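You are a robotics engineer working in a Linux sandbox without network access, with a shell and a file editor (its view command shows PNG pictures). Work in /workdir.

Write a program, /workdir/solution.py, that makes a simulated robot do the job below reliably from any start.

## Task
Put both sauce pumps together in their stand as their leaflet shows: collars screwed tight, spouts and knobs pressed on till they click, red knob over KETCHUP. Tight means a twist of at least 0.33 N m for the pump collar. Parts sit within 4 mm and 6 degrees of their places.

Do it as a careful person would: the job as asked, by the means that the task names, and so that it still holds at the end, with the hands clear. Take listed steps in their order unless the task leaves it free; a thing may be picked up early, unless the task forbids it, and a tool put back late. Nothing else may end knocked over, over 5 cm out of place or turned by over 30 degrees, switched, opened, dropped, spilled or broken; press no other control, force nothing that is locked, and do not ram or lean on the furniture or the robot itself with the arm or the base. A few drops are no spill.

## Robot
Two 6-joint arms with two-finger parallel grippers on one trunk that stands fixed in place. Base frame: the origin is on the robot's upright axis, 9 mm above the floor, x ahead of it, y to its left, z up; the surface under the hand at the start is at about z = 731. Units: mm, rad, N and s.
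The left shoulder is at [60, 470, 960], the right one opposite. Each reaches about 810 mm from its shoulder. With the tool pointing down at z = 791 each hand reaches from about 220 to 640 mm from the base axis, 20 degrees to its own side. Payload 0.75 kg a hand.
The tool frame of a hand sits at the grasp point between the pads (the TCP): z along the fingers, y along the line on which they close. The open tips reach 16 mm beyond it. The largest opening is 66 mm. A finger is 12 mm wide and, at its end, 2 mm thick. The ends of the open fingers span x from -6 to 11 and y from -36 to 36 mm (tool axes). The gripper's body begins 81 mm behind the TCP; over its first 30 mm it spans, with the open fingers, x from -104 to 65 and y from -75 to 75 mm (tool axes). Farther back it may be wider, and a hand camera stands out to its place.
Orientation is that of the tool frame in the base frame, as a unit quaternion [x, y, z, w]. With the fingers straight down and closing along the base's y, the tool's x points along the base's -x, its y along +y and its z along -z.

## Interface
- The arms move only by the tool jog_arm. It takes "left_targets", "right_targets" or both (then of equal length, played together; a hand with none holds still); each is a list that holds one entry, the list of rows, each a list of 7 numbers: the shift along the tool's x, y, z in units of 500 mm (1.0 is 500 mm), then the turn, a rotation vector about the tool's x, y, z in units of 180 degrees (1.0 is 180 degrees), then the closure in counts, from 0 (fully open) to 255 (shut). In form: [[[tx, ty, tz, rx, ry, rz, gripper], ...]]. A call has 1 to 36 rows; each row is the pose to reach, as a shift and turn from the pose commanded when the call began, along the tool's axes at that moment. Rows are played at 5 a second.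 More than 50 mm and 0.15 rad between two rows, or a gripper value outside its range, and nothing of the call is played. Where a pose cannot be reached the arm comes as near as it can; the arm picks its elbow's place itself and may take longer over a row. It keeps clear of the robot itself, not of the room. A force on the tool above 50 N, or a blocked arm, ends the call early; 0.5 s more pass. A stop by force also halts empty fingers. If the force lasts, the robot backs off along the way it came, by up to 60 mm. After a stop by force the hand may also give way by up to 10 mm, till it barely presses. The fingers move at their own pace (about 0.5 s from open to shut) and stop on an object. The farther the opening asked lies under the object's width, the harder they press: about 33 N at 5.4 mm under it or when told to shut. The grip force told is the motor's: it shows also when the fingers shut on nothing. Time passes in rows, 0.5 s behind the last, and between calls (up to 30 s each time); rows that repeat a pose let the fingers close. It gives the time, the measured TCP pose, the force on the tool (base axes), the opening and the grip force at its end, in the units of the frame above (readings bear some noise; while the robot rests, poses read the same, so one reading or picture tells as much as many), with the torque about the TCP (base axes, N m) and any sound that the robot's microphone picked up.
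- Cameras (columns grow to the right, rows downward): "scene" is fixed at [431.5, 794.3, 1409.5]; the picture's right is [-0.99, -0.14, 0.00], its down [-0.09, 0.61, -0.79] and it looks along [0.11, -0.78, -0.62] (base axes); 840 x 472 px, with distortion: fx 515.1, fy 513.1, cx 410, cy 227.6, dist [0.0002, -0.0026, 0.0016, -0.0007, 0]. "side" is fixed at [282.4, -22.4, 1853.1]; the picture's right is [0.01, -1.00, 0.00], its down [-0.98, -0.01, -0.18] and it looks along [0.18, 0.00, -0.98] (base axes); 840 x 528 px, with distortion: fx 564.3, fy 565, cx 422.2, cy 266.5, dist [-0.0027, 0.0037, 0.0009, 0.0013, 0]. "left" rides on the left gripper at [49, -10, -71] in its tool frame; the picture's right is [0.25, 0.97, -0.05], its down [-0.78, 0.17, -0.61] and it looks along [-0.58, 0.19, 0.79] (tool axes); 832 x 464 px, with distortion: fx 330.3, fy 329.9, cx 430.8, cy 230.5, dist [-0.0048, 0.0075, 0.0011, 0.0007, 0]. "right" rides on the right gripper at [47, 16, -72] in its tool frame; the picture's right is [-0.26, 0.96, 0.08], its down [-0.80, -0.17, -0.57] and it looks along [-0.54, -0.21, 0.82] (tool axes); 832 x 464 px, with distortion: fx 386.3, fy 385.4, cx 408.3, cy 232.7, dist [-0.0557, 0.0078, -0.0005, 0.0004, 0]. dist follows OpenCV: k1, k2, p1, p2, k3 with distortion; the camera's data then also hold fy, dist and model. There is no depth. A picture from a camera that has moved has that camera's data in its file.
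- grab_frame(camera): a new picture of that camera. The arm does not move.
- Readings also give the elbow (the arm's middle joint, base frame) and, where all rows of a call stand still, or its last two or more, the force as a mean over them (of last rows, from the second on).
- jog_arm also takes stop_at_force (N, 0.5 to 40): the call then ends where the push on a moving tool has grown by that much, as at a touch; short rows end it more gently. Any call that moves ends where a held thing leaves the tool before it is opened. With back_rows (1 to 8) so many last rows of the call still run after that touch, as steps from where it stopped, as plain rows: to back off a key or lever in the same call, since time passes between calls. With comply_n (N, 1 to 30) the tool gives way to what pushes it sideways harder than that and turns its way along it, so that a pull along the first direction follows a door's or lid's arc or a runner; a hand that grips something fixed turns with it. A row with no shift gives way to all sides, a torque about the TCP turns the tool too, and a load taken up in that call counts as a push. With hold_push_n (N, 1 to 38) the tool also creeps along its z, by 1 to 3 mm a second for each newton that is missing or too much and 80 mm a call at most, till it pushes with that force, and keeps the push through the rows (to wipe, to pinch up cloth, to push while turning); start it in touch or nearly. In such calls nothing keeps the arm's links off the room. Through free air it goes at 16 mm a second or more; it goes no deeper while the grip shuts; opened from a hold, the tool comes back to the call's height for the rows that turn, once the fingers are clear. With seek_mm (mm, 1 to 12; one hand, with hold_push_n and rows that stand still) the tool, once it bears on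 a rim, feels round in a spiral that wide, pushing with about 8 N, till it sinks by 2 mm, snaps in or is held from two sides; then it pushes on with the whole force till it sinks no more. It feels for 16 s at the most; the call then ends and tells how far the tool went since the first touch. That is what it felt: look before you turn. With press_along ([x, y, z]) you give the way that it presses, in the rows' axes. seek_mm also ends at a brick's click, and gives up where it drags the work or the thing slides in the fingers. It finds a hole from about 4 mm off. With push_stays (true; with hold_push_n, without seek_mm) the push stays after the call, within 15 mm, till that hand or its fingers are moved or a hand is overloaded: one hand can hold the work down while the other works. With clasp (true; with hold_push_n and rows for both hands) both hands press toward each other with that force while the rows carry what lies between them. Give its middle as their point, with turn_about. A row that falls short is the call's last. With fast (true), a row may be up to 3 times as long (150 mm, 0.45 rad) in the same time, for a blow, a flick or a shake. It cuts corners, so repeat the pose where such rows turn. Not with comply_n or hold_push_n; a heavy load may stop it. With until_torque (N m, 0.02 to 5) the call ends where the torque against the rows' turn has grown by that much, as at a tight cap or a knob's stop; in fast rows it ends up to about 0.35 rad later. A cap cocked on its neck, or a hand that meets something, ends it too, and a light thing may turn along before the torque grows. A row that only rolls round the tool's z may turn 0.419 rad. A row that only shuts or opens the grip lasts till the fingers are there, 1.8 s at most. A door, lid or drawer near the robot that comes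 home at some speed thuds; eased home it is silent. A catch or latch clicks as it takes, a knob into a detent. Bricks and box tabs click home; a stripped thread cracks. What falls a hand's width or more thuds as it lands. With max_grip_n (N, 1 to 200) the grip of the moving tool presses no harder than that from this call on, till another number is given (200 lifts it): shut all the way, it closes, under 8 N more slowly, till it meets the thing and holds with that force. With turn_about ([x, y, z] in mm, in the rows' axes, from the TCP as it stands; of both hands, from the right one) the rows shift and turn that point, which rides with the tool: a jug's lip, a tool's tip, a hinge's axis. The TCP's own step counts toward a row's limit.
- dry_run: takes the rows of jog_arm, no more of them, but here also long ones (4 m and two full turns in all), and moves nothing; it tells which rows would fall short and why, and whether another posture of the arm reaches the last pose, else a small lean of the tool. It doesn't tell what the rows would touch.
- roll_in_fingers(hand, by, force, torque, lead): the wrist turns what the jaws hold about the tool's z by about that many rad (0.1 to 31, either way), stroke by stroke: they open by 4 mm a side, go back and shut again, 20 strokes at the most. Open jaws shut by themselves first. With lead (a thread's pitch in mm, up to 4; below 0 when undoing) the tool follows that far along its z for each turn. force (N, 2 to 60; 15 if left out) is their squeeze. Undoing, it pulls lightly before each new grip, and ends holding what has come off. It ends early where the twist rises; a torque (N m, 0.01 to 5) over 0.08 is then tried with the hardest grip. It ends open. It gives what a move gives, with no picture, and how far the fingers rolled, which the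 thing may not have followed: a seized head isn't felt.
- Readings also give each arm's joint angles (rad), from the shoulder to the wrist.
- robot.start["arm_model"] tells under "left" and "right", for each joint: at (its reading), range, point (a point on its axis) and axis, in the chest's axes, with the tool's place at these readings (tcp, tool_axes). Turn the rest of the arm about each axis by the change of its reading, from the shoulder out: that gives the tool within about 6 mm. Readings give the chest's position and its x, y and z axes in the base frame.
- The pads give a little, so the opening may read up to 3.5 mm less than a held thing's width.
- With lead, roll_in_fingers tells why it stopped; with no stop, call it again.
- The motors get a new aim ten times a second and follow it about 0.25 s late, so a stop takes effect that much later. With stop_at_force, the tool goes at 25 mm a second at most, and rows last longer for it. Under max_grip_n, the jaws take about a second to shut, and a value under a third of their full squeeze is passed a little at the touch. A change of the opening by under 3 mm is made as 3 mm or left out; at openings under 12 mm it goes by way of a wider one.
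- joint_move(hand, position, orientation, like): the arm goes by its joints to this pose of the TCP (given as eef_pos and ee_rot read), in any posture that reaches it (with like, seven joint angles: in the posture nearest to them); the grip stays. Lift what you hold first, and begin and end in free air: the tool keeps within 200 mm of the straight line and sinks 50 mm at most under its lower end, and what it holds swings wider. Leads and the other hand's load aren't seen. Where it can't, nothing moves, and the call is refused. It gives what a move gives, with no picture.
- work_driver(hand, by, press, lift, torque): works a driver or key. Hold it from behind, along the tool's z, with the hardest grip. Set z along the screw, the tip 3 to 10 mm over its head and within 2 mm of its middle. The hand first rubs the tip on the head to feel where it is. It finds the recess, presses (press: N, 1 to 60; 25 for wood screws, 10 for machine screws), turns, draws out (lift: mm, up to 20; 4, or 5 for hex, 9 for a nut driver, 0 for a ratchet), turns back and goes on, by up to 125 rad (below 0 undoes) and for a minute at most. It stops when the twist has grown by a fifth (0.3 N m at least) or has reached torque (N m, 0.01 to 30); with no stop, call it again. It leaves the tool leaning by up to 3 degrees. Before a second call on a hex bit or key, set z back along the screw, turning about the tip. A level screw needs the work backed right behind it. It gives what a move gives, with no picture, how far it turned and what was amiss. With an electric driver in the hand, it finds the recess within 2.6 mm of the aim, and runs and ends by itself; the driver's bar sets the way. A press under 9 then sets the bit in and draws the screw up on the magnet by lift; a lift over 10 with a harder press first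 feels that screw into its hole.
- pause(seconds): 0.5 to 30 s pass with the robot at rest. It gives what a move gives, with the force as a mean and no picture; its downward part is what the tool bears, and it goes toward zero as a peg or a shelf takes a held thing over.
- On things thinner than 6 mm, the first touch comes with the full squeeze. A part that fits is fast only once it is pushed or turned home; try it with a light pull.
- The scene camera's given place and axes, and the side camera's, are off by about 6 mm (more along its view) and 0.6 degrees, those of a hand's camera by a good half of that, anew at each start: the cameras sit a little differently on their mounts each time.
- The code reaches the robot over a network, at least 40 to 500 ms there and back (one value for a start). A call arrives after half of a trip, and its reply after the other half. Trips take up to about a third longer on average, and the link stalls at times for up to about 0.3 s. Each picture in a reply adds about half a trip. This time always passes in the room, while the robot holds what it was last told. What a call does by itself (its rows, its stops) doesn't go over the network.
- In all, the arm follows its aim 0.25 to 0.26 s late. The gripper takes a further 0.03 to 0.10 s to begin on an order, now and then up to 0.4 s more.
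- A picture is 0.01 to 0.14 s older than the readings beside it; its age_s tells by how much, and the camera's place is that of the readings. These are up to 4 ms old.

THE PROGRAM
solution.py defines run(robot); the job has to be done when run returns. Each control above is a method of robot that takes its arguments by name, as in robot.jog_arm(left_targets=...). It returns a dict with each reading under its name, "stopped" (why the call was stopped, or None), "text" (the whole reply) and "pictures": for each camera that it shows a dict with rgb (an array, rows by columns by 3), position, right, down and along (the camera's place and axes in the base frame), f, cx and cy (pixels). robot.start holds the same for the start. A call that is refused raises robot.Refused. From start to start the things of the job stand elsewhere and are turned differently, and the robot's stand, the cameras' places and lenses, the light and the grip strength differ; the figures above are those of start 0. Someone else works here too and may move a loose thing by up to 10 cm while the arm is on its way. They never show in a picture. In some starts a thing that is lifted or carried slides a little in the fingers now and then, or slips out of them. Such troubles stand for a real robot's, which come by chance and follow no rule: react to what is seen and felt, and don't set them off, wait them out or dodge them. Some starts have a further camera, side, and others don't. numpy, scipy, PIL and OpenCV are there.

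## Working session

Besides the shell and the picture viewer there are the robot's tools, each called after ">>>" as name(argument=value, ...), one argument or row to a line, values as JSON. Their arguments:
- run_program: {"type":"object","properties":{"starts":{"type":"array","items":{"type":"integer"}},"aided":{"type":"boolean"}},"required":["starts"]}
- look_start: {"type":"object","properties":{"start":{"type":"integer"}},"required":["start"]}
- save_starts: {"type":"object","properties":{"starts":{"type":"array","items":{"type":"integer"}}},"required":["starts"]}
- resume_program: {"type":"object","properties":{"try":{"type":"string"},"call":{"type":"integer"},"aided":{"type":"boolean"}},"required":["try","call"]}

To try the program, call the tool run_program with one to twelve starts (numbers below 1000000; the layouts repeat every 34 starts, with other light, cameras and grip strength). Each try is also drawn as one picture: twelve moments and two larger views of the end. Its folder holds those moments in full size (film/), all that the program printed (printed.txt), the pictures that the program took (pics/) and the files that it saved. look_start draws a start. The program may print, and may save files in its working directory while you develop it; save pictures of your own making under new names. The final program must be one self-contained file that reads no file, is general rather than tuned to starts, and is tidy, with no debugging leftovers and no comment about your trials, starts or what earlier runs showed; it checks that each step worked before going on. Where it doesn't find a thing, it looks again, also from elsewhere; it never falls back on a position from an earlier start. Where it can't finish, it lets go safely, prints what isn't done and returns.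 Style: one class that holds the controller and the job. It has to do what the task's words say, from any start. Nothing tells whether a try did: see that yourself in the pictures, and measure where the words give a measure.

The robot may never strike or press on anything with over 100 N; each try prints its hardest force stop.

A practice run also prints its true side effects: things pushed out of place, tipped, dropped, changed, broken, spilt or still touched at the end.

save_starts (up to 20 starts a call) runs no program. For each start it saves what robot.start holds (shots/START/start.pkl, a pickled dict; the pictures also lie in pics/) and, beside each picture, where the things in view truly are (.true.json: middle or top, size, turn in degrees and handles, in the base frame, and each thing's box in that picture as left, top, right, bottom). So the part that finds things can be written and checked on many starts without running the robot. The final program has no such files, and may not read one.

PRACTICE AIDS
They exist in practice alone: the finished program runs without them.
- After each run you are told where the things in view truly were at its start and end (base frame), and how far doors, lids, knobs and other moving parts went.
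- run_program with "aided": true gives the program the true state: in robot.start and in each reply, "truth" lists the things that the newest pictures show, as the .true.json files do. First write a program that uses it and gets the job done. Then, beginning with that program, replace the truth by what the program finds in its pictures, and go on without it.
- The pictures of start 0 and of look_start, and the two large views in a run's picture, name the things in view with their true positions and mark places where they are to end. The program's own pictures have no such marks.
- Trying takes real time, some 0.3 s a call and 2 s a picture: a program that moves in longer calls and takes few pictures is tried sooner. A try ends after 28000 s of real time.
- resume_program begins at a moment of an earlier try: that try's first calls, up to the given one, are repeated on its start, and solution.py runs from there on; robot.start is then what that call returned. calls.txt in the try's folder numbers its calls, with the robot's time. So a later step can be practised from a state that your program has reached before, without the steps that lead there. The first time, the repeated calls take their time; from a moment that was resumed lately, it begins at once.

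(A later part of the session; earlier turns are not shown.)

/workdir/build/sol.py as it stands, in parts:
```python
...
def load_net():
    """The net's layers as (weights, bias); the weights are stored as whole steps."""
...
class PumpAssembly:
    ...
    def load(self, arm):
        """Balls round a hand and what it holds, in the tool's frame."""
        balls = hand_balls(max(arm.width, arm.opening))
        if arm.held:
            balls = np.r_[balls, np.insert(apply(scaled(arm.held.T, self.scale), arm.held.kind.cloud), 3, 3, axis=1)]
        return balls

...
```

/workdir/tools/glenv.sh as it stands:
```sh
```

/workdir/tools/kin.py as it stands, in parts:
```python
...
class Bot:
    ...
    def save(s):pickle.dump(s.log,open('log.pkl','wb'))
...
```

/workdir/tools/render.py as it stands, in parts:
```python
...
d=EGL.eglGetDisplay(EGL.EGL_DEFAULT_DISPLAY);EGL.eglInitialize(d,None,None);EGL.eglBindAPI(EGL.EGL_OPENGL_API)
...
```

```bash
cd /workdir && mkdir -p bak && cp build/sol.py bak/sol_n5.py && cp build/weights.txt bak/weights_n5.txt && cp -r code bak/code_022 && cat tools/train.py
```

```text
"""python tools/train.py NAME STEPS LR REALSHARE [INIT] ; start several for more cores (shared weights)."""
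import sys,os,glob,time,pickle,numpy as np,cv2
from scipy.linalg.blas import sgemm
from scipy.sparse import csr_matrix
sys.path.insert(0,'/workdir/src');from a_geom import LABELS,L
cv2.setNumThreads(1)
CH=[32,48,64,64,64];K=len(LABELS)
SH=[(48,32),(288,32)]
for a,b in zip(CH,CH[1:]):SH+=[(4*a,b),(9*b,b),(9*b,b)]
for a,b in zip(CH[::-1],CH[-2::-1]):SH+=[(a,b),(9*b,b)]
SH+=[(32,K)];NP=sum((a+1)*b for a,b in SH)
def views(f):
    o=0;W=[]
    for a,b in SH:m=f[o:o+(a+1)*b].reshape(a+1,b);W.append((m[:-1],m[-1]));o+=m.size
    return W
def edge0(y):y[0]=0;y[-1]=0;y[:,0]=0;y[:,-1]=0;return y
def pad(x):y=np.empty((x.shape[0]+2,x.shape[1]+2,x.shape[2]),'f');y[1:-1,1:-1]=x;return edge0(y)
def conv(x,W,y):
    h,w,c=x.shape;X=x.reshape(-1,c);Yf=y.reshape(h*w,-1)[w+1:-w-1];B=990000//(c*c)//16*16;Wt=[k.T for k in W.reshape(9,c,-1)]
    for o in range(0,len(Yf),B):
        t=Yf[o:o+B].T;n=t.shape[1]
        for k in range(9):s=o+k//3*w+k%3;sgemm(1.,Wt[k],X[s:s+n].T,1.,t,0,0,1)
    return edge0(y)
def convb(x,W,g,G,dx):
    h,w,c=x.shape;X=x.reshape(-1,c);gf=g.reshape(h*w,-1)[w+1:-w-1];B=990000//(c*c)//16*16;Gt=[k.T for k in G[0].reshape(9,c,-1)]
    for o in range(0,len(gf),B):
        t=gf[o:o+B].T;n=t.shape[1]
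        for k in range(9):s=o+k//3*w+k%3;sgemm(1.,t,X[s:s+n].T,1.,Gt[k],0,1,1)
    G[1][:]+=np.ones(len(gf),'f')@gf
    return conv(g,np.ascontiguousarray(W.reshape(9,c,-1)[::-1].transpose(0,2,1)),dx)
def full(x,b):y=np.empty_like(x);y.reshape(len(x),-1)[:]=np.tile(b,x.shape[1]);return y
def relu(x):return np.maximum(x,0,out=x)
MIX=np.array([[1.4,8,0],[1.4,-8,-8],[1.4,0,8]],'f')
def prep(rgb):return cv2.transform(cv2.LUT(rgb,(np.sqrt(np.arange(256)/255)-.62).astype('f')),MIX.T)
def upb(g):
    """adjoint of bilinear doubling; g is padded"""
    g=g.copy();g[0]=g[1];g[-1]=g[-2];g[:,0]=g[:,1];g[:,-1]=g[:,-2];a=g[1:-2:2]+g[2:-1:2];a*=3;a+=g[:-3:2];a+=g[3::2];b=a[:,1:-2:2]+a[:,2:-1:2];b*=3;b+=a[:,:-3:2];b+=a[:,3::2];b*=1/16;return b
def forward(W,rgb):
    x=pad(prep(rgb));h,w=rgb.shape[0]//2,rgb.shape[1]//2
    c0=np.lib.stride_tricks.as_strided(x,(h,w,4,12),(x.strides[0]*2,24,x.strides[0],4)).reshape(-1,48);a0=pad(relu(c0@W[0][0]+W[0][1]).reshape(h,w,-1));e=[relu(conv(a0,W[1][0],full(a0,W[1][1])))];D=[];Up=[];i=2
    for l in range(4):
        h//=2;w//=2;c=e[-1][1:-1,1:-1].reshape(h,2,w,-1).transpose(0,2,1,3).reshape(h*w,-1);a=pad(relu(c@W[i][0]+W[i][1]).reshape(h,w,-1));b=relu(conv(a,W[i+1][0],full(a,W[i+1][1])));e.append(relu(conv(b,W[i+2][0],a+W[i+2][1])));D.append((c,a,b));i+=3
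    x=e[4]
    for l in(3,2,1,0):
        c=x[1:-1,1:-1].reshape(h*w,-1);a=e[l].copy();a[1:-1,1:-1]+=cv2.resize((c@W[i][0]+W[i][1]).reshape(h,w,-1),(2*w,2*h));relu(a);h*=2;w*=2;x=conv(a,W[i+1][0],a+W[i+1][1])
        if l:relu(x)
        Up.append((c,a,x));i+=2
    return x,(c0,a0,e,D,Up)
def backward(W,G,g,tape):
    c0,a0,e,D,Up=tape;i=len(W)-1;ge=[]
    def lin(i,c,g):G[i][0][:]+=c.T@g;G[i][1][:]+=np.ones(len(g),'f')@g
    for l in range(4):
        i-=2;c,a,x=Up[3-l]
        if l:g*=x>0
        g=convb(a,W[i+1][0],g,G[i+1],g.copy());g*=a>0;ge.append(g);u=upb(g);uf=u.reshape(len(c),-1);lin(i,c,uf);g=pad((uf@W[i][0].T).reshape(*u.shape[:2],-1))
    for l in(3,2,1,0):
        i-=3;c,a,b=D[l];g*=e[l+1]>0;gb=convb(b,W[i+2][0],g,G[i+2],np.zeros_like(b));gb*=b>0;g=convb(a,W[i+1][0],gb,G[i+1],g);g*=a>0;h,w=a.shape[0]-2,a.shape[1]-2;gf=g[1:-1,1:-1].reshape(h*w,-1);lin(i,c,gf)
        g=ge[l];g[1:-1,1:-1]+=(gf@W[i][0].T).reshape(h,w,2,-1).transpose(0,2,1,3).reshape(2*h,2*w,-1)
    g*=e[0]>0;g=convb(a0,W[1][0],g,G[1],np.zeros_like(a0));g*=a0>0;lin(0,c0,g[1:-1,1:-1].reshape(len(c0),-1))
def logits(W,rgb):
    h,w=rgb.shape[:2];x=forward(W,np.pad(rgb,((0,-h%32),(0,-w%32),(0,0)),'edge'))[0][1:h//2+1,1:w//2+1];return x@W[-1][0]+W[-1][1]
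IMP=np.ones(256,'f')*1.6;IMP[[L.room,L.mat,L.robot]]=.45;IMP[[L.holder,L.wall,L.well,L.ketchup,L.mustard]]=.9;IMP[[L.ball,L.socket,L.socket_in,L.plug,L.piston,L.rod,L.collar_in,L.stem,L.hub,L.bore,L.spring_end,L.flange]]=2.6
def augment(rgb,r,m=1):
    U,G=r.uniform,r.normal;v=(np.arange(256)[:,None]/255)*np.exp(G(0,.035,3)+G(0,.03)*np.array([1,-1,1])+np.clip(G(0,.15),-.45,.25));k=U(.7,.95);v=np.where(v>k,k+(1-k)*np.tanh((v-k)/(1-k)),v)**np.exp(G(0,.1));b=U(-.04,.04)
    x=cv2.LUT(rgb,((v*(U(.94,1)-b)+b)*255).astype('f')[:,None]);s=U(.8,1.2);x=cv2.transform(x,np.eye(3)*s+(1-s)/3);t=.3+.85*U(0,1)**(1/m**2);x=cv2.GaussianBlur(x,(0,0),t)
    o=r.integers(0,256,2);n=NOISE[r.integers(3)][o[0]:o[0]+x.shape[0],o[1]:o[1]+x.shape[1]];x=cv2.scaleAdd(n,U(0,2.1)**2*m,x)
    if r.random()<.7*m:a=U(0,m);x=cv2.addWeighted(x,1+a,cv2.GaussianBlur(x,(0,0),U(.9,1.6)),-a,0)
    return cv2.convertScaleAbs(relu(x))
def sample(lab,r,n=3072):
    k=np.ones((3,3),'u1');hi=cv2.dilate(lab,k);imp=cv2.LUT(lab,IMP);b=((hi!=cv2.erode(lab,k))&(hi<255))*cv2.dilate(imp,k)**1.3
    s=cv2.resize(b+imp**2*.012,None,fx=.25,fy=.25,interpolation=cv2.INTER_AREA);w=cv2.GaussianBlur(s,(0,0),.7)+cv2.GaussianBlur(s,(0,0),3)*.4+.008;c=np.cumsum(w.ravel());j=np.searchsorted(c,(np.arange(n)+r.random())/(n+1)*c[-1])
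    y=j//w.shape[1]*4+r.integers(0,4,n);x=j%w.shape[1]*4+r.integers(0,4,n);ok=lab[y,x]<255;return y[ok],x[ok],min(1.6,(w.mean()/.12)**.6)
def one(W,G,rgb,lab,r):
    y,x,wt=sample(lab*(lab!=254),r)
    if len(y)<50:return 0,0
    f,tape=forward(W,rgb);h,w,c=f.shape;fy=np.clip(y/2+.75,1,h-2.001);fx=np.clip(x/2+.75,1,w-2.001);iy,ix=fy.astype(int),fx.astype(int);fy-=iy;fx-=ix;i=iy*w+ix;n=len(i)
    S=csr_matrix((np.c_[(1-fy)*(1-fx),(1-fy)*fx,fy*(1-fx),fy*fx].astype('f').ravel(),np.c_[i,i+1,i+w,i+w+1].ravel(),np.arange(n+1)*4),(n,h*w));p=S@f.reshape(-1,c);z=p@W[-1][0]+W[-1][1];z-=z.max(1)[:,None];np.maximum(z,-22,out=z);np.exp(z,out=z);z/=z.sum(1)[:,None];t=lab[y,x];t=np.where(t==254,L.robot*(z[:,L.robot]>z[:,0]),t);pt=z[np.arange(n),t]
    if G is not None:
        z-=.0002/K;z[np.arange(n),t]-=.9998;z*=np.float32(wt/3072);G[-1][0][:]+=p.T@z;G[-1][1][:]+=z.sum(0);backward(W,G,edge0((S.T@(z@W[-1][0].T)).reshape(h,w,c)),tape)
    return -np.log(pt).mean()*wt,wt
def ortho(M):
    M=M/(np.linalg.norm(M)+1e-12)
    for _ in range(5):A=M.T@M;M=3.4445*M+M@(-4.775*A+2.0315*A@A)
    return M
def quantise(f,step=.2):
    o=f.copy();ints=[];scales=[]
    for w,b in views(o):
        s=np.float16(np.sqrt((w**2).mean(0))*step*min(1,(w.size/30000)**.5)*(1.15 if w.size>3e4 else .9)+1e-4);s=np.maximum(s,np.float16(np.abs(w).max(0)/120));q=np.round(w/s);w[:]=q*s;b[:]=np.float16(b);ints.append(q.astype('i1'));scales+=[s,np.float16(b)]
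    return o,ints,scales
_n=np.random.default_rng(0).normal(0,1,(680,680,4)).astype('f');_n=_n[...,:3]*.6+_n[...,3:]*.8;NOISE=[_n,cv2.GaussianBlur(_n,(0,0),.55)*1.7,cv2.GaussianBlur(_n,(0,0),.9)*2.4]
def fetch(fs,r):
    with open(fs[r.integers(len(fs))],'rb') as f:n=(os.fstat(f.fileno()).st_size-128)//262144;a=np.frombuffer(os.pread(f.fileno(),262144,128+262144*int(r.integers(n))),'u1').reshape(256,256,4)
    if r.random()<.5:a=a[:,::-1]
    if r.random()<.04:a=np.rot90(a,r.integers(4))
    return augment(np.ascontiguousarray(a[...,:3]),r),np.ascontiguousarray(a[...,3])
def index():
    I=sum((pickle.load(open(f,'rb')) for f in glob.glob('/workdir/data/real/*.idx')),[]);w=np.array([i[2] for i in I])**.7;return I,np.cumsum(w/max(w.sum(),1e-9))
def ungreen(rgb,mat,to):
    x=rgb.astype('f');w=np.array([-1,1,0],'f');g=cv2.GaussianBlur(x@w-.035*x[...,1],(0,0),.6)/max(mat@w-.035*mat[1],12)
    return (x+np.clip(g,0,1.25)[...,None]*(to-mat).astype('f'))
def table_colour(mat,r):return np.minimum(mat[1]*r.uniform(1.1,1.9),225)*np.exp(r.normal(0,.025,3))
CUT=[]
def paste(rgb,lab,mat,r,count):
    if not CUT:CUT.extend(v for k,v in pickle.load(open('/workdir/data/cut.pkl','rb')).items() for _ in range(int(1+2*(k[1]>0))*(3 if k[0]=='barrel' else 2 if k[0] in('ball','spring','spout','plunger') else 1)))
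    h,w=lab.shape;x=rgb.astype('f');good=np.flatnonzero(((lab==0)*(rgb[...,1]>90)|(lab==L.mat)&(r.random()<.5)|(lab>3)&(r.random()<.15))[::8,::8])
    for _ in range(count*(len(good)>60)):
        v=CUT[r.integers(len(CUT))];c,m=v[r.integers(len(v))];j=good[r.integers(len(good))];at=np.array([j%(w//8),j//(w//8)])*8;s=min(np.exp(r.normal(.05,.22)),220/max(c.shape[:2]))
        y=(ungreen(c[...,:3],m,table_colour(m,r)) if lab[at[1],at[0]]!=L.mat else c[...,:3].astype('f'))*np.float32(np.clip(mat[1]/m[1],.75,1.3)**.7);l=c[...,3]
        if r.random()<.5:y,l=y[:,::-1],l[:,::-1]
        A=cv2.getRotationMatrix2D((c.shape[1]/2,c.shape[0]/2),r.uniform(-180,180)*(1 if r.random()<.7 else .15),s);A[:,2]+=at-np.array(c.shape[1::-1])/2
        l2=cv2.warpAffine(np.ascontiguousarray(l),A,(w,h),flags=cv2.INTER_NEAREST);front=(lab!=L.robot)&(lab!=255);al=cv2.warpAffine(cv2.GaussianBlur((l>0).astype('f'),(0,0),r.uniform(.6,1.1)),A,(w,h))
        sg=max(c.shape[:2])*s*r.uniform(.03,.12);sh=cv2.warpAffine(cv2.GaussianBlur(al[::4,::4],(0,0),sg/4+.3),np.c_[4*np.eye(2),r.normal(0,sg,2)],(w,h));x*=(1-r.uniform(0,.45)*sh*front)[...,None]
        x+=(al*front)[...,None]*(cv2.warpAffine(np.ascontiguousarray(y),A,(w,h),flags=cv2.INTER_CUBIC,borderMode=cv2.BORDER_REPLICATE)-x);lab=np.where((l2>0)&front,l2,lab)
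    return cv2.convertScaleAbs(relu(x)),lab
def fetch_real(ix,r,open_=None):
    if open_ is None:open_=r.random()<.25
    f,cs,_=ix[0][np.searchsorted(ix[1],r.random()*.99999)]
    try:a=np.load(f,mmap_mode='r')
    except Exception:return fetch_real(ix,r)
    t=np.array(a[4::12,4::12]);t=t[t[...,3]==L.mat][:,:3];mat=np.percentile(t,65,axis=0) if len(t)>20 else np.array([55.,115,90])
    H,Wd=a.shape[:2];h,w=[(256,256),(256,256),(224,320),(320,416)][r.integers(4)];c=cs[r.integers(len(cs))]+r.normal(0,25,2);u=r.random()
    if open_:
        t=np.array(a[4::12,4::12]);g=t[...,1].astype('f');flat=(t[...,3]==L.mat)|(t[...,3]==0)&(g>100)&(cv2.dilate(g,None)-cv2.erode(g,None)<30);flat=cv2.blur(flat.astype('f'),(h//12,h//12),borderType=cv2.BORDER_CONSTANT);j=np.flatnonzero(flat>.5)
        if len(j)<r.uniform(1,300) or (t[...,3]==L.mat).mean()<.08:return fetch_real(ix,r,True)
        j=r.choice(j);c=np.array([j%flat.shape[1],j//flat.shape[1]])*12.
    if u<.45:
        x,y=np.clip(c-[w/2,h/2],0,[Wd-w,H-h]).astype(int);a=a[y:y+h,x:x+w];rgb,lab=a[...,:3],a[...,3]
    else:
        s=np.exp(r.normal(0,.16));c=np.clip(c,np.array([w,h])*.42/s,[Wd-w*.42/s,H-h*.42/s]);A=cv2.getRotationMatrix2D(tuple(c),r.normal(0,14),s);A[:,2]+=np.array([w,h])/2-c
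        rgb=cv2.warpAffine(a,A,(w,h),flags=cv2.INTER_CUBIC,borderMode=cv2.BORDER_REPLICATE)[...,:3];lab=cv2.warpAffine(a,A,(w,h),flags=cv2.INTER_NEAREST,borderValue=(255,)*4)[...,3]
    if r.random()<.5:rgb,lab=rgb[:,::-1],lab[:,::-1]
    bare=r.random()<.3+.2*open_ and (lab[::8,::8]==L.mat).mean()>.2
    if r.random()<.03+.4*(f.endswith('side.npy') or bare):k=r.integers(4);rgb,lab=np.rot90(rgb,k),np.rot90(lab,k)
    rgb,lab=np.ascontiguousarray(rgb),np.ascontiguousarray(lab)
    if bare:rgb=cv2.convertScaleAbs(relu(ungreen(rgb,mat,table_colour(mat,r))));lab=np.where(lab==L.holder,255,lab*(lab!=L.mat)).astype('u1')
    if r.random()<.1+.8*open_:rgb,lab=paste(rgb,lab,mat,r,r.integers(1,3)+2*open_)
    return augment(np.ascontiguousarray(rgb),r,.6),np.ascontiguousarray(lab)
if __name__=='__main__':
    name,steps,lr,share=sys.argv[1],int(sys.argv[2]),float(sys.argv[3]),float(sys.argv[4]);r=np.random.default_rng();path=f'/dev/shm/{name}.bin';new=not os.path.exists(path);M=np.asarray(np.memmap(path,'f','w+' if new else 'r+',shape=(3*NP+1,)));P,M1,M2=M[:-1].reshape(3,-1)
    if new:
        for k,(w,b) in enumerate(views(P)):w[:]=r.normal(0,(2/len(w))**.5*(.4 if k in(4,7,10,13) or k>13 else 1),w.shape)
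        if len(sys.argv)>5:P[:]=np.load(sys.argv[5])
    acc=np.zeros((2,2));t0=time.time();done=0
    while M[-1]<steps:
        if done%50==0:fs=[glob.glob('/workdir/data/syn_*.npy'),index()]
        u=M[-1]/steps;g=np.zeros(NP,'f');G=views(g);W=views(quantise(P)[0] if share and u>.85 else P.copy())
        for b in range(8):k=int(r.random()<share);acc[k]+=one(W,G,*(fetch,fetch_real)[k](fs[k],r),r)
        n=np.linalg.norm(g)
        if not np.isfinite(n):continue
        g/=n;M[-1]+=1;s=int(M[-1]);e=np.float32(lr*min(s/150,1,(1-u)/.7+.003));M1*=.92;M1+=.08*g;M2*=.995;M2+=.005*g*g+1e-20;ad=views(M1/(np.sqrt(M2/np.float32(1-.995**s))+1e-7))
        for k,((w,b),(m,_),(a,ab)) in enumerate(zip(views(P),views(M1*.92+.08*g),ad)):
            w*=1-e*.03;w-=e*(a*1.5 if k==len(SH)-1 else ortho(m)*np.float32(3.2*max(1,w.shape[1]/len(w))**.5));b-=e*ab
        done+=1
        if done%250==0:print(s,(acc[:,0]/(acc[:,1]+1e-9)).round(4),round(time.time()-t0),flush=True);acc*=0;np.save(f'/workdir/data/{name}.npy',P)
    np.save(f'/workdir/data/{name}.npy',P)
```

```bash
cd /workdir && cat code/a_geom.py code/b_sight.py
```

```text
"""Puts two sauce pumps together in their stand with a two-armed robot.

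A small convolutional net names the piece of a part that each pixel shows. Meshes of the parts are fitted to
these maps, which gives the poses of the parts, of what is in the hands and of the hands themselves.
Lengths are in mm, angles in rad, and poses are 4 x 4 matrices.
"""
import base64
import contextlib
import io
import itertools
import lzma
from types import SimpleNamespace as Record

import cv2
import numpy as np
from scipy.spatial.transform import Rotation

# ---------------------------------------------------------------------------------------------------- poses

X, Y, Z = np.eye(3)
DEG = np.pi / 180


def norm(v):
    return np.linalg.norm(v, axis=-1)


def unit(v):
    return np.asarray(v, float) / (norm(v)[..., None] + 1e-12)


def turn(vector):
    """Rotation matrices from rotation vectors."""
    vector = np.array(vector, float)
    return Rotation.from_rotvec(vector.reshape(-1, 3)).as_matrix().reshape(vector.shape + (3,))


def turn_vector(R):
    """Rotation vectors from rotation matrices or poses."""
    return Rotation.from_matrix(R[..., :3, :3].reshape(-1, 3, 3).copy()).as_rotvec().reshape(R.shape[:-2] + (3,))


def skew(v):
    return np.array([[0, -v[2], v[1]], [v[2], 0, -v[0]], [-v[1], v[0], 0]])


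def about(axis, angle):
    """Rotation matrices about a unit axis."""
    K, angle = skew(axis), np.asarray(angle, float)[..., None, None]
    return np.eye(3) + np.sin(angle) * K + (1 - np.cos(angle)) * (K @ K)


def angle_between(a, b):
    return np.arccos(np.clip((unit(a) * unit(b)).sum(-1), -1, 1))


def aligning(a, b):
    """The shortest rotation that takes direction a to direction b."""
    return turn(unit(np.cross(a, b) + 1e-7 * Y) * angle_between(a, b))


def pose(R=np.eye(3), at=(0, 0, 0)):
    T = np.zeros(np.broadcast_shapes(np.shape(R)[:-2], np.shape(at)[:-1]) + (4, 4))
    T[..., :3, :3], T[..., :3, 3], T[..., 3, 3] = R, at, 1
    return T


def inverse(T):
    R = np.swapaxes(T[..., :3, :3], -1, -2)
    return pose(R, -(R @ T[..., :3, 3:])[..., 0])


def apply(T, points):
    """Points taken through a pose or a stack of poses."""
    points = np.asarray(points, float)
    moved = points @ np.swapaxes(T[..., :3, :3], -1, -2)
    return moved + (T[..., None, :3, 3] if points.ndim > 1 else T[..., :3, 3])


def shifted(T, by):
    return pose(at=by) @ T


def swung(T, R, pivot):
    return pose(R, pivot - R @ pivot) @ T


def scaled(T, scale):
    return T * [scale, scale, scale, 1]


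def stretched(T, scale):
    return pose(T[..., :3, :3], T[..., :3, 3] * scale)


def nudged(T, step):
    """The pose turned about its own origin by step[:3] and shifted by step[3:]."""
    return pose(turn(step[..., :3]) @ T[..., :3, :3], T[..., :3, 3] + step[..., 3:])


def gap(A, B):
    """The step that nudges A to B."""
    R = B[..., :3, :3] @ np.swapaxes(A[..., :3, :3], -1, -2)
    return np.concatenate([turn_vector(R), B[..., :3, 3] - A[..., :3, 3]], -1)


def span(A, B, lever=200):
    """How far apart two poses are, with the turn counted at a lever."""
    step = gap(A, B)
    return np.maximum(lever * norm(step[..., :3]), norm(step[..., 3:]))


def heading(T):
    """The turn about z that comes nearest to a rotation."""
    return np.arctan2(T[..., 1, 0] - T[..., 0, 1], T[..., 0, 0] + T[..., 1, 1])


# --------------------------------------------------------------------------------------------------- shapes

LABELS = ("room mat holder robot rim wall well tray ketchup mustard pan pan_in grate grate_side jar jar_in lid "
          "lid_under neck neck_in socket socket_in barrel flange bore ball spring spring_end rod piston collar "
          "collar_top collar_in knob knob_top stem tube hub plug").split()
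L = Record(**{name: number for number, name in enumerate(LABELS)})
ALIKE = np.where(np.isin(np.arange(256), [L.tube, L.hub, L.plug]), L.rod, np.arange(256))


def loft(rings, labels):
    """Vertices, faces and face labels of the skin over a row of closed rings."""
    rings = np.asarray(rings, float)
    count, n, _ = rings.shape
    a = np.arange((count - 1) * n)
    b = a - a % n + (a + 1) % n
    faces = np.r_[np.c_[a, b, b + n], np.c_[a, b + n, a + n]]
    return rings.reshape(-1, 3), faces, np.tile(np.repeat(np.broadcast_to(labels, count - 1), n), 2)


def lathe(profile, labels, at=(0, 0), half=(0, 0), n=28):
    """A profile of (radius, z) swept round a rectangle of the given half sizes; radius None is its middle."""
    angle = (np.arange(n) + .5) * 2 * np.pi / n
    out = np.c_[np.cos(angle), np.sin(angle)] / (np.cos(np.pi / n) if half[0] else np.sinc(1 / n) ** 2)
    rings = [np.c_[(0 * out if r is None else np.sign(out) * half + out * r) + at, np.full(n, z)] for r, z in profile]
    return loft(rings, labels)


def box(x0, x1, y0, y1, z0, z1, labels):
    return lathe([(None, z0), (0, z0), (0, z1), (None, z1)], labels, ((x0 + x1) / 2, (y0 + y1) / 2),
                 ((x1 - x0) / 2, (y1 - y0) / 2), 4)


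def pipe(path, radius, label, n=14):
    """A closed pipe along a path of (x, z)."""
    path = np.insert(np.array(path, float), 1, 0, axis=1)
    along = unit(np.diff(path, axis=0))
    across = np.cross(Y, unit(np.r_[along[:1], along[1:] + along[:-1], along[-1:]]))
    angle = np.arange(n)[:, None] * 2 * np.pi / n
    rings = path[:, None] + radius * (across[:, None] * np.cos(angle) + Y * np.sin(angle))
    return loft(np.r_[0 * rings[:1] + path[0], rings, 0 * rings[:1] + path[-1]], label)


def mesh(*pieces):
    """Joins pieces and lists the edges that may show as an outline or as a border between two labels."""
    sizes = [len(piece[0]) for piece in pieces]
    starts = np.cumsum([0] + sizes[:-1])
    V = np.concatenate([piece[0] for piece in pieces])
    _, first, same = np.unique(np.c_[V.round(3), np.repeat(starts, sizes)], True, True, axis=0)
    F = first[same.ravel()][np.concatenate([piece[1] + start for piece, start in zip(pieces, starts)])]
    N = np.cross(V[F[:, 1]] - V[F[:, 0]], V[F[:, 2]] - V[F[:, 0]])
    real = norm(N) > 1e-6
    F, N, labels = F[real], unit(N[real]), np.concatenate([piece[2] for piece in pieces])[real]
    ends = np.sort(np.r_[F[:, :2], F[:, 1:], F[:, ::2]], axis=1)
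    key = ends @ [len(V), 1]
    one, other = np.unique(key, True)[1], len(key) - 1 - np.unique(key[::-1], True)[1]
    E = np.c_[ends[one], one % len(F), other % len(F)]
    border = (labels[E[:, 2]] != labels[E[:, 3]]) | (one == other)
    keep = border | ((N[E[:, 2]] * N[E[:, 3]]).sum(1) < .99999)
    middle = (V.min(0) + V.max(0)) / 2
    return Record(V=V, F=F, N=N, D=(N * V[F[:, 0]]).sum(1), labels=labels, E=E[keep], border=border[keep],
                  middle=middle, radius=norm(V - middle).max())


def stand_pieces():
    def ring(x, y0, y1, z):
        return [(x, max(y0, y1), z), (-x, max(y0, y1), z), (-x, min(y0, y1), z), (x, min(y0, y1), z)]

    pieces = [lathe([(0, 8.1), (0, 84.2)], L.wall, half=(59.4, 111.8), n=4), box(-124.6, 59.4, -111.8, 111.8, 0, 8.1, L.wall),
              lathe([(0, 8.1), (0, 11.5), (-2.9, 11.5), (-2.9, 8.2), (None, 8.2)], [L.wall] * 2 + [L.tray] * 2,
                    (TRAY_X, 0), (31.6, 107), 4)]
    for side, label in ((1, L.ketchup), (-1, L.mustard)):
        y = side * BAY_Y
        rings = [ring(59.4, 0, side * 111.8, 84.2), ring(52.3, y - 47.2, y + 47.2, 84.2),
                 ring(52.3, y - 47.2, y + 47.2, 8.2), ring(0, y, y, 8.2)]
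        pieces += [loft(rings, [L.rim, L.well, L.well]), box(-59.9, -59.4, y - 40.1, y + 40.1, 45.5, 75.9, label)]
    return pieces


def finger_pieces():
    """The finger on the tool's +y side, with its pad at y = 0."""
    def ring(points, y):
        x, z = np.array(points).T
        y = np.interp(z, [-64, -39.5, 16.7], y)
        return np.c_[x, y, z + .109 * y]

    edge = [(-1.8, 16.7), (8.3, 16.7), (18.9, -38.8), (25.5, -45.7), (26.5, -47.6), (29.3, -54.9), (28.3, -59.9),
            (23.1, -63.8), (-19, -61.7), (-25.1, -58.4), (-27.8, -52.2), (-25.3, -46.8), (-21.9, -39.8)]
    window = [(1.8, -1.4), (1.9, -1.4), (10.1, -43.6), (14.5, -48.2), (18.3, -52.3), (18.9, -53.2), (18.8, -54.7),
              (17.6, -55.9), (-18, -55.5), (-19.1, -55.3), (-18.4, -54.4), (-16.5, -49.7), (-13.7, -44.3)]
    pad, back = [8.9, 5.65, .16], [24.6, 24.65, 1.15]
    rings = [ring(window, back), ring(window, pad), ring(edge, pad), ring(edge, back), ring(window, back)]
    return [loft(rings, L.robot), box(-19.5, 19, 8.1, 25.7, -75.3, -61, L.robot)]


def holder_pieces(x, y, outer, inner, height):
    return [lathe([(outer, 0), (outer, height), (inner, height), (inner, 0)], L.holder, (x, y), n=20)]


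TRAY_X, BAY_Y, NECK_X, SOCKET_X = -93.2, 54, 18.1, -29.9
HOLDERS = [(x, side * y, outer, inner, height) for side in (1, -1) for x, y, outer, inner, height in (
    (-19.7, 175.2, 18, 15, 24), (-19.7, 240.3, 14.4, 11.5, 13.6), (-19.7, 305.3, 6.7, 0, 13.6),
    (-11.6, 375.5, 11, 5.7, 13.9), (-81.8, 325.4, 7.3, 4.7, 5))]
PIECES = {
    "mat": [lathe([(0, -8.2), (0, -1.5), (-1.5, 0), (None, 0)], L.mat, (-19.9, 0), (159.9, 410.2), 4)],
    "stand": stand_pieces(),
    **{f"holder{number}": holder_pieces(*holder) for number, holder in enumerate(HOLDERS)},
    "pan": [lathe([(None, 0), (3.5, 0), (4.5, 1), (5, 13.4), (4.4, 14), (2.2, 14), (2, 3), (None, 3)],
                  [L.pan] * 5 + [L.pan_in] * 2, half=(21.5, 95), n=16)],
    "grate": [box(-21.5, 21.5, -94.5, 94.5, 13.5, 16, [L.grate_side, L.grate_side, L.grate]),
              box(-21.5, -19, -94.5, 94.5, 0, 13.5, L.grate_side), box(19, 21.5, -94.5, 94.5, 0, 13.5, L.grate_side)],
    "jar": [lathe([(None, 0), (5.6, 0), (6.6, 1), (7, 91.4), (6.4, 92), (4.6, 92), (4.2, 3), (None, 3)],
                  [L.jar] * 5 + [L.jar_in] * 2, half=(43, 38), n=20)],
    "lid": [box(-52, 52, -47, 47, 6, 8.1, [L.lid_under, L.lid, L.lid]),
            lathe([(-2, 6), (-2, 0), (0, 0), (0, 6)], L.lid_under, half=(45.5, 40.5), n=4),
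            lathe([(18, 8.1), (18, 12.8), (18.9, 13.8), (18.9, 22.5), (18.2, 24.6), (14.3, 24.6), (14.3, 8.2),
                   (None, 8.2)], [L.neck] * 5 + [L.neck_in] * 2, (NECK_X, 0)),
            lathe([(10.4, 8.1), (10.4, 22.5), (6, 22.5), (6, 8.2), (None, 8.2)], [L.socket] * 2 + [L.socket_in] * 2,
                  (SOCKET_X, 0), n=20)],
    "barrel": [lathe([(None, 0), (11.5, 0), (13.7, 3), (13.7, 85), (17.5, 85), (17.5, 95), (12, 95), (12, 6), (None, 6)],
                     [L.barrel] * 3 + [L.flange] * 3 + [L.bore] * 2)],
    "ball": [lathe([(8.06 * np.sin(a), 8 - 8.06 * np.cos(a)) for a in np.linspace(0, np.pi, 11)], L.ball, n=20)],
    "spring": [lathe([(None, .5), (9.7, .5), (9.7, 49.5), (None, 49.5)], [L.spring_end, L.spring, L.spring_end], n=20)],
    "plunger": [lathe([(None, 0), (7.8, 0), (10.3, 2.5), (10.3, 13), (5.9, 13), (5.9, 71.5), (4.5, 73), (None, 73)],
                      [L.piston] * 4 + [L.rod] * 3, n=20)],
    "collar": [lathe([(20.5, 0), (23.9, 0), (24.4, 3), (24.4, 23), (22.1, 26.5), (6.8, 26.5), (6.8, 23), (20.5, 23),
                      (20.5, 0)], [L.collar] * 4 + [L.collar_top] + [L.collar_in] * 3)],
    "knob": [lathe([(None, 0), (13.9, 0), (13.9, 14), (21, 15), (21, 27), (18.1, 30), (None, 30)],
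                   [L.stem] * 2 + [L.knob] * 2 + [L.knob_top] * 2)],
    "spout": [lathe([(None, 0), (3.5, 0), (4.6, 1.5), (4.6, 14.3), (8.5, 14.3), (8.5, 33), (None, 33)],
                    [L.plug] * 3 + [L.hub] * 3, n=20),
              pipe([(0, 33), (0, 42.3), (-.6, 46.7), (-2.5, 49.8), (-5.7, 51.7), (-10, 52.3), (-50.6, 52.3), (-55, 51.6),
                    (-58.5, 49.6), (-60.9, 46.4), (-62.2, 42), (-63.4, 33.7)], 4.65, L.tube)],
    "finger": finger_pieces(),
    "leaflets": [box(0, 2, -470, 470, 0, 305, L.room)],
}
MESHES = {name: mesh(*pieces) for name, pieces in PIECES.items()}


def facing(shape, M):
    return shape.N @ np.linalg.solve(M[:3, :3], -M[:3, 3]) > shape.D


def cast(items, rays):
    """Depth, label and item number of what each ray (x, y, 1) hits first; an item is (mesh, pose in the camera)."""
    depth, label, owner = np.full(len(rays), 1e4), np.zeros(len(rays), int), np.full(len(rays), -1)
    directions, rays = unit(rays), rays.astype("f")
    for number, (shape, M) in enumerate(items):
        middle = apply(M, shape.middle)
        outside = middle @ middle - shape.radius ** 2 * 1.1
        near = np.flatnonzero(directions @ middle > (np.sqrt(outside) if outside > 0 else -1e9))
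        if not len(near):
            continue
        front = facing(shape, M)
        if not front.any():
            continue
        corners = apply(M, shape.V)[shape.F[front]]
        planes = np.cross(corners, corners[:, [1, 2, 0]])
        planes = (planes / ((planes[:, 0] * corners[:, 2]).sum(1)[:, None, None] - 1e-9)).astype("f")
        a, b, c = (rays[near] @ planes[:, k].T for k in range(3))
        closeness = (a + b + c) * (np.minimum(np.minimum(a, b), c) >= 0)
        face = closeness.argmax(1)
        distance = 1 / np.maximum(closeness[np.arange(len(near)), face], 1e-5)
        hit = distance < depth[near]
        depth[near[hit]], label[near[hit]], owner[near[hit]] = distance[hit], shape.labels[front][face[hit]], number
    return depth, label, owner


def outline(items, focal, spacing=5, which=None):
    """Visible points on the borders between labels, every few pixels, with the labels inside and outside."""
    found = [np.zeros((0, 6))]
    for number in range(len(items)) if which is None else which:
        shape, M = items[number]
        a, b = facing(shape, M)[shape.E[:, 2:].T]
        A, B = apply(M, shape.V)[shape.E[(a != b) | (a & shape.border), :2].T]
        ahead = np.maximum(A[:, 2], B[:, 2]) > 15
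        if not ahead.any():
            continue
        A, B = A[ahead], B[ahead]
        cut = A + (B - A) * (15 - A[:, 2:]) / (B[:, 2:] - A[:, 2:] + 1e-9)
        A, B = np.where(A[:, 2:] < 15, cut, A), np.where(B[:, 2:] < 15, cut, B)
        run = B[:, :2] / B[:, 2:] - A[:, :2] / A[:, 2:]
        ends = np.r_[0, np.cumsum(norm(run) + 1e-9)]
        step = np.clip(ends[-1] / 60, 1.5 / focal, spacing / focal)
        marks = np.arange(step / 2, ends[-1], step)
        i = np.searchsorted(ends, marks) - 1
        t = ((marks - ends[i]) / np.diff(ends)[i])[:, None]
        P = A[i] + (B[i] - A[i]) * t * A[i, 2:] / (t * A[i, 2:] + (1 - t) * B[i, 2:])
        rows = np.c_[P, unit(run)[i, ::-1] * [1, -1], np.full(len(i), number)]
        found.append(rows[(np.abs(P[:, :2] / P[:, 2:]) * focal < (450, 290)).all(1)])
    found = np.concatenate(found)
    P, normal, item = found[:, :3], found[:, 3:5], found[:, 5].astype(int)
    rays, aside = P / P[:, 2:], np.c_[normal, 0 * item] * .8 / focal
    depth, label, owner = (values.reshape(2, -1) for values in cast(items, np.r_[rays - aside, rays + aside]))
    label = ALIKE[label]
    seen = (depth.max(0) > P[:, 2] * (1 - 2.8 / focal)) & (owner == item).any(0) & (label[0] != label[1])
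    flip = owner[0] != item
    normal, label = np.where(flip[:, None], -normal, normal), np.where(flip, label[::-1], label)
    return Record(P=P[seen], normal=normal[seen], item=item[seen], inside=label[0, seen], outside=label[1, seen])


# ------------------------------------------------------------------------------------------------- pictures

CHANNELS = (32, 48, 64, 64, 64)
COLOUR_MIX = np.array([[1.4, 8, 0], [1.4, -8, -8], [1.4, 0, 8]], "f")
BEYOND = 255


def load_net():
    """The net's layers as (weights, bias); the weights are stored as whole steps."""
    shapes = [(48, 32), (288, 32)]
    for a, b in zip(CHANNELS, CHANNELS[1:]):
        shapes += [(4 * a, b), (9 * b, b), (9 * b, b)]
    for a, b in zip(CHANNELS[::-1], CHANNELS[-2::-1]):
        shapes += [(a, b), (9 * b, b)]
    data, layers = io.BytesIO(lzma.decompress(base64.b85decode("".join(WEIGHTS.split())))), []
    for rows, columns in shapes + [(32, len(LABELS))]:
        step, bias = np.frombuffer(data.read(4 * columns), "<f2").astype("f").reshape(2, -1)
        layers.append((np.frombuffer(data.read(rows * columns), "i1").reshape(rows, columns) * step, bias))
    return layers


def segment(net, rgb):
    """The label of each pixel of an upright picture."""
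    layers = iter(net)

    def relu(x):
        return np.maximum(x, 0)

    def mix(x):
        weights, bias = next(layers)
        return (x.reshape(-1, len(weights)) @ weights + bias).reshape(*x.shape[:2], -1)

    def convolve(x):
        (weights, bias), (h, w, c) = next(layers), x.shape
        flat, y = np.pad(x, ((1, 2), (1, 1), (0, 0))).reshape(-1, c), np.tile(bias, (h * (w + 2), 1))
        for k, tap in enumerate(weights.reshape(9, c, -1)):
            y += flat[k // 3 * (w + 2) + k % 3:][:len(y)] @ tap
        return y.reshape(h, w + 2, -1)[:, :w]

    height, width = rgb.shape[:2]
    x = np.pad(rgb, ((0, -height % 32), (0, -width % 32), (0, 0)), "edge").astype("f")
    x = np.pad((np.sqrt(x / 255) - .62) @ COLOUR_MIX, ((1, 1), (1, 1), (0, 0)))
    x, finer = relu(convolve(relu(mix(np.lib.stride_tricks.sliding_window_view(x, (4, 4, 3))[::2, ::2])))), []
    for _ in CHANNELS[1:]:
        finer.append(x)
        x = relu(mix(x.reshape(x.shape[0] // 2, 2, x.shape[1] // 2, -1).swapaxes(1, 2)))
        x = relu(x + convolve(relu(convolve(x))))
    while finer:
        x = relu(finer.pop() + cv2.resize(mix(relu(x)), None, fx=2, fy=2))
        x = x + convolve(x)
    return cv2.resize(mix(x), None, fx=2, fy=2).argmax(2)[:height, :width].astype("u1")


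def camera_pose(picture):
    axes = np.transpose([picture["right"], picture["down"], picture["along"]])
    return pose(turn(turn_vector(axes)), picture["position"])


def develop(net, picture):
    """A view: the picture as a pinhole camera would take it, with its labels."""
    rgb, focal, cx, cy = np.ascontiguousarray(picture["rgb"], "u1"), picture["f"], picture["cx"], picture["cy"]
    real, ideal = (np.array([[focal, 0, cx], [0, fy, cy], [0, 0, 1]]) for fy in (picture.get("fy", focal), focal))
    distortion = np.array(picture.get("dist", np.zeros(5)), float)
    maps = cv2.initUndistortRectifyMap(real, distortion, None, ideal, rgb.shape[1::-1], cv2.CV_32FC1)
    rgb = cv2.remap(rgb, *maps, cv2.INTER_CUBIC, borderMode=cv2.BORDER_REPLICATE)
    quarters = round(np.arctan2(picture["right"][2], -picture["down"][2]) / (90 * DEG))
    labels = np.rot90(segment(net, np.rot90(rgb, quarters)), -quarters)
    labels = np.pad(np.where(labels == L.mustard, L.ketchup, labels)[3:-3, 3:-3], 3, constant_values=BEYOND)
    return Record(rgb=rgb, labels=labels, focal=focal, centre=np.array([cx, cy]), camera=None)


def labels_at(view, points):
    """The labels at points (x, y) of the plane one unit before the camera."""
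    column, row = np.moveaxis((points * view.focal + view.centre + .5).astype(int), -1, 0)
    return view.labels[row.clip(0, view.labels.shape[0] - 1), column.clip(0, view.labels.shape[1] - 1)]


def rays_through(view, rows, columns):
    return np.c_[(np.c_[columns, rows] - view.centre) / view.focal, np.ones(len(rows))]


def edge_offsets(view, edge, reach):
    """By how many pixels the borders in a view lie outside an outline, and how far each can be trusted."""
    steps, each = reach[:, None] * np.linspace(-1, 1, 42), np.arange(len(reach))
    points = (edge.P[:, :2] / edge.P[:, 2:])[:, None] + edge.normal[:, None] * steps[..., None] / view.focal
    found = ALIKE[labels_at(view, points)]
    beyond = ALIKE[labels_at(view, points[:, 1:] + edge.normal[:, None] * 1.5 / view.focal)]
    inside = found == edge.inside[:, None]
    expected = (found[:, 1:] == edge.outside[:, None]) | (beyond == edge.outside[:, None])
    likely = expected | (np.maximum(beyond, found[:, 1:]) <= L.holder) & (edge.inside[:, None] > L.holder)
    middles = (steps[:, 1:] + steps[:, :-1]) / 2
    doubt = np.where(inside[:, :-1] & ~inside[:, 1:] & likely, np.abs(middles) + ~expected * reach[:, None] / 2, np.inf)
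    best = doubt.argmin(1)
    trust = np.isfinite(doubt[each, best]) * np.where(expected[each, best], 1, .4)
    hidden = (found[:, 14:28] == BEYOND) | (found[:, 14:28] == L.robot) & (edge.inside[:, None] != L.robot)
    return middles[each, best], trust, hidden.any(1)
```

```bash
cd /workdir && . tools/env.sh && python - <<'E'
import sol,numpy as np,train
net=sol.load_net()
f=np.concatenate([np.r_[w.astype('f'),b[None]].ravel() for w,b in net]).astype('f')
print(f.size,train.NP)
np.save('data/n5.npy',f);np.save('bak/n5.npy',f)
n3=np.load('data/n3.npy');print(np.corrcoef(n3,f)[0,1])
import glob,pickle,os
I=sum((pickle.load(open(f,'rb')) for f in glob.glob('/workdir/data/real/*.idx')),[])
print(len(glob.glob('/workdir/data/real/*.idx')),len(I),sum(os.path.exists(i[0]) for i in I),len(glob.glob('/workdir/data/real/*.npy')))
import collections
c=collections.Counter();d=collections.Counter()
for f in glob.glob('/workdir/data/real/*.npy'):c[os.path.basename(f).split('_')[0][:4]]+=1
for i in I:d[os.path.basename(i[0]).split('_')[0][:4]]+=1
print(sorted(c.items()));print(sorted(d.items()))
E
ls data/real | head -5; cat tools/cutouts.py; cat tools/synth.py | head -30; cat tools/glenv.sh
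```

```text
443575 443575
0.5824805903701323
77 3435 3133 3163
[('015', 65), ('016', 716), ('017', 75), ('019', 368), ('020', 910), ('021', 478), ('runs', 346), ('shot', 205)]
[('015', 65), ('016', 716), ('017', 75), ('019', 380), ('020', 945), ('021', 733), ('runs', 316), ('shot', 205)]
015_start1-17-left.npy
015_start1-19-left.npy
015_start1-21-left.npy
015_start1-25-left.npy
015_start1-29-left.npy
"""python tools/cutouts.py : collects whole, well-fitted real parts -> data/cut.pkl"""
import glob,os,pickle,view,gl,cv2,numpy as np
from sol import *
out={}
for d in sorted(glob.glob('/workdir/runs/*')+glob.glob('/workdir/boot/*')):
    name=os.path.basename(d)
    if not os.path.exists(f'/workdir/data/real/{name}.idx'):continue
    for k in view.items_of(d+('/clean.pkl' if os.path.exists(d+'/clean.pkl') else '/looks.pkl')):
        path=f"/workdir/data/real/{name}-{k['n']}-{k['name']}.npy";p=k['pic'];a=None
        if not os.path.exists(path) or np.random.random()>k.get('weight',1):continue
        for f in k['frames']:
            if f[0] not in KINDS or (f[3] or 0)<.55:continue
            P=apply(inverse(k['C'])@scaled(f[1],f[2]),MESHES[f[0]].V)
            if P[:,2].min()<30:continue
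            uv=P[:,:2]/P[:,2:]*p['f']+[p['cx'],p['cy']]
            if a is None:qt=round(np.arctan2(p['right'][2],-p['down'][2])/(90*DEG));a=np.rot90(np.load(path),-qt);m=a[...,3]==L.mat;mat=np.percentile(a[m][::7,:3],65,axis=0) if m.sum()>3000 else None
            (x0,y0),(x1,y1)=uv.min(0).astype(int)-5,uv.max(0).astype(int)+6
            if mat is None or min(x0,y0)<0 or x1>a.shape[1] or y1>a.shape[0]:continue
            own=gl.labels([(f[0],scaled(f[1],f[2]))],k['C'],p,a.shape[:2])[y0:y1,x0:x1];c=a[y0:y1,x0:x1].copy()
            if (c[...,3]==own)[own>0].mean()<.96:continue
            c[...,3]=own;out.setdefault((f[0],k['name'] in HANDS),[]).append((np.ascontiguousarray(np.rot90(c,qt)),mat))
for path in np.random.permutation(glob.glob('/workdir/data/syn_*.npy'))[:30]:
    for a in np.load(path,mmap_mode='r'):
        a=np.array(a);lab=a[...,3];m=lab==L.mat;mat=np.percentile(a[m][::7,:3],65,axis=0) if m.sum()>1000 else np.array([55.,115,90])
        n,cc,st,_=cv2.connectedComponentsWithStats((lab>L.mat).astype('u1'))
        for i,(x,y,w,h,area) in enumerate(st):
            if not i or area<100 or min(x,y)<5 or x+w>250 or y+h>250:continue
            c=a[y-5:y+h+5,x-5:x+w+5].copy();c[...,3]*=cc[y-5:y+h+5,x-5:x+w+5]==i;ls=set(np.unique(c[...,3]))-{0}
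            for name,kind in KINDS.items():
                if ls<=set(kind.shape.labels) and max(w,h)>.9*min(2*kind.shape.radius,80):out.setdefault((name,.5),[]).append((c,mat))
for k,v in out.items():np.random.shuffle(v);del v[300:]
pickle.dump(out,open('/workdir/data/cut.pkl','wb'));print({k[0]:len(v) for k,v in out.items() if k[1]==.5},os.path.getsize('/workdir/data/cut.pkl')>>20,'MB')
import sys,time,pickle;sys.path.insert(0,'/workdir/tools')
from render import *
cv2.setNumThreads(1)
rng=np.random.default_rng(int(sys.argv[1]) if len(sys.argv)>1 else 0);Un=rng.uniform;G=rng.normal;P=lambda p:rng.random()<p
def lighting(look):
    az=Un(0,6.28,5);el=np.r_[Un(.6,1.35,2),Un(.25,1,3)];look.ld=np.c_[np.cos(az)*np.cos(el),np.sin(az)*np.cos(el),np.sin(el),Un(.04,.13,5)**2]
    k=Un(.3,1,5)*[1.5,1.3,1,1,1];a=Un(.25,.5);look.lc=(k/(k@np.sin(el))*(1-a))[:,None]*np.exp(G(0,.03,(5,3)));look.amb=a*np.array([1,.97,.88])*np.exp(G(0,.03,3))
    look.envk=a*Un(2.2,4);look.envrot=.5+(G(0,.05) if P(.5) else Un(0,1));look.bgk=Un(.5,1.2);look.env=rng.integers(3);look.seed=Un(0,1,3);look.cloud=Un(.05,.7);look.gloss=Un(.04,.085);look.flat=(Un(0,1),Un(0,1),P(.75)*Un(.55,1.1)/2048/1.5)
def materials():
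    m=np.ones((16,4));j=lambda s,t=.03:np.exp(G(0,s)+G(0,t,3))
    m[TABLE]=*(np.array([.56,.56,.56])*j(.12) if P(.93) else Un(.15,.6)*j(0,.3)),Un(.4,.7);m[MAT]=*(np.array([.033,.17,.088])*j(.2,.13)),Un(.4,.6);m[ROBOT]=*(.03*j(.3)),Un(.38,.6);m[PLAT]=*(.05*j(.3)),.5
    s=np.array([.72,.71,.67])*j(.08,.015);m[STEEL]=*s,Un(.25,.42);m[CHROME]=*s,Un(.2,.38);m[BLACK]=*(.02*j(.3,.05)),Un(.35,.55);m[WHITE]=*(np.array([.8,.79,.72])*j(.06,.02)),Un(.3,.55)
    m[KNOB]=*(np.array([.62,.025,.02])*j(.12,.15)),Un(.3,.5);m[YELLOW]=*(np.array([.8,.5,.02])*j(.08,.08)),Un(.3,.5);m[LABK]=*j(.1,.07),.55;m[LABM]=*j(.1,.07),.55;m[LEAF1]=m[LEAF2]=*(1.05*j(.1,.02)),.7;m[CARD]=*(np.array([.62,.6,.54])*j(.1)),.7
    return m
HOME=dict(pan=(-135,230),grate=(-135,-230),jar=(75,180),lid=(75,305),barrel=(-19.7,175.2),ball=(-81.8,325.4),spring=(-19.7,305.3),plunger=(-19.7,240.3),collar=(-75,180),knob=(-75,250),spout=(-11.6,375.5))
PZ={};LEAN=[0];import os;SMALL=os.environ.get('SMALL');PLACE=os.environ.get('PLACE')
def seat(k,s):
    if k in('pan','grate'):return pose(about(Z,G(0,.008)),(TRAY_X+G(0,.8),G(0,1.5),8.2 if k=='pan' else 11.5))
    z=dict(jar=6.1,lid=92.1,barrel=31.7,ball=37,spring=Un(45,62),plunger=PZ[s],collar=103.8+(Un(0,9) if P(.4) else 0),knob=PZ[s]+Un(50,60),spout=100.3+(Un(0,6) if P(.2) else 0))[k]
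    return pose(about(Z,G(0,.015)),(dict(jar=0,lid=0,spout=SOCKET_X).get(k,NECK_X),s*BAY_Y,z+2.1))@pose(turn(np.r_[G(0,.07,2)*(k=='plunger' and LEAN[0]),0]))
def rest(k,xy,odd=True):
    R=np.eye(3)
    if k=='spout':R=about(X,rng.choice([-1,1])*(np.pi/2+Un(-.05,.25)))@about(Z,G(0,.12))
    elif odd and P(.2 if k not in('jar','lid','pan','grate') else .05):R=about(Y,np.pi if P(.3) or k in('lid','pan','grate') else np.pi/2-(.44 if k=='knob' else -.07 if k=='plunger' else 0))
    elif odd and P(.12):R=about(Y,G(0,.2))
    T=pose(about(Z,G(0,.25) if k in('pan','grate') and P(.8) else Un(0,6.28))@R);T[:2,3]=xy-apply(T,MESHES[k].middle)[:2];T[2,3]=-apply(T,MESHES[k].V)[:,2].min()-8.2*(xy[0]<-195 or abs(xy[1])>425);return T
def foot(k,T):
    V=apply(T,MESHES[k].V)[:,:2];return cv2.convexHull(V.astype('f'))
GRIP=dict(barrel=[(90,35),(70,27.4)],ball=[(8,16)],spring=[(42,19.5),(30,19.5)],plunger=[(62,11.8),(45,11.8)],collar=[(15,48.5)],knob=[(21,42)])
def grasp(k,T,side):
```

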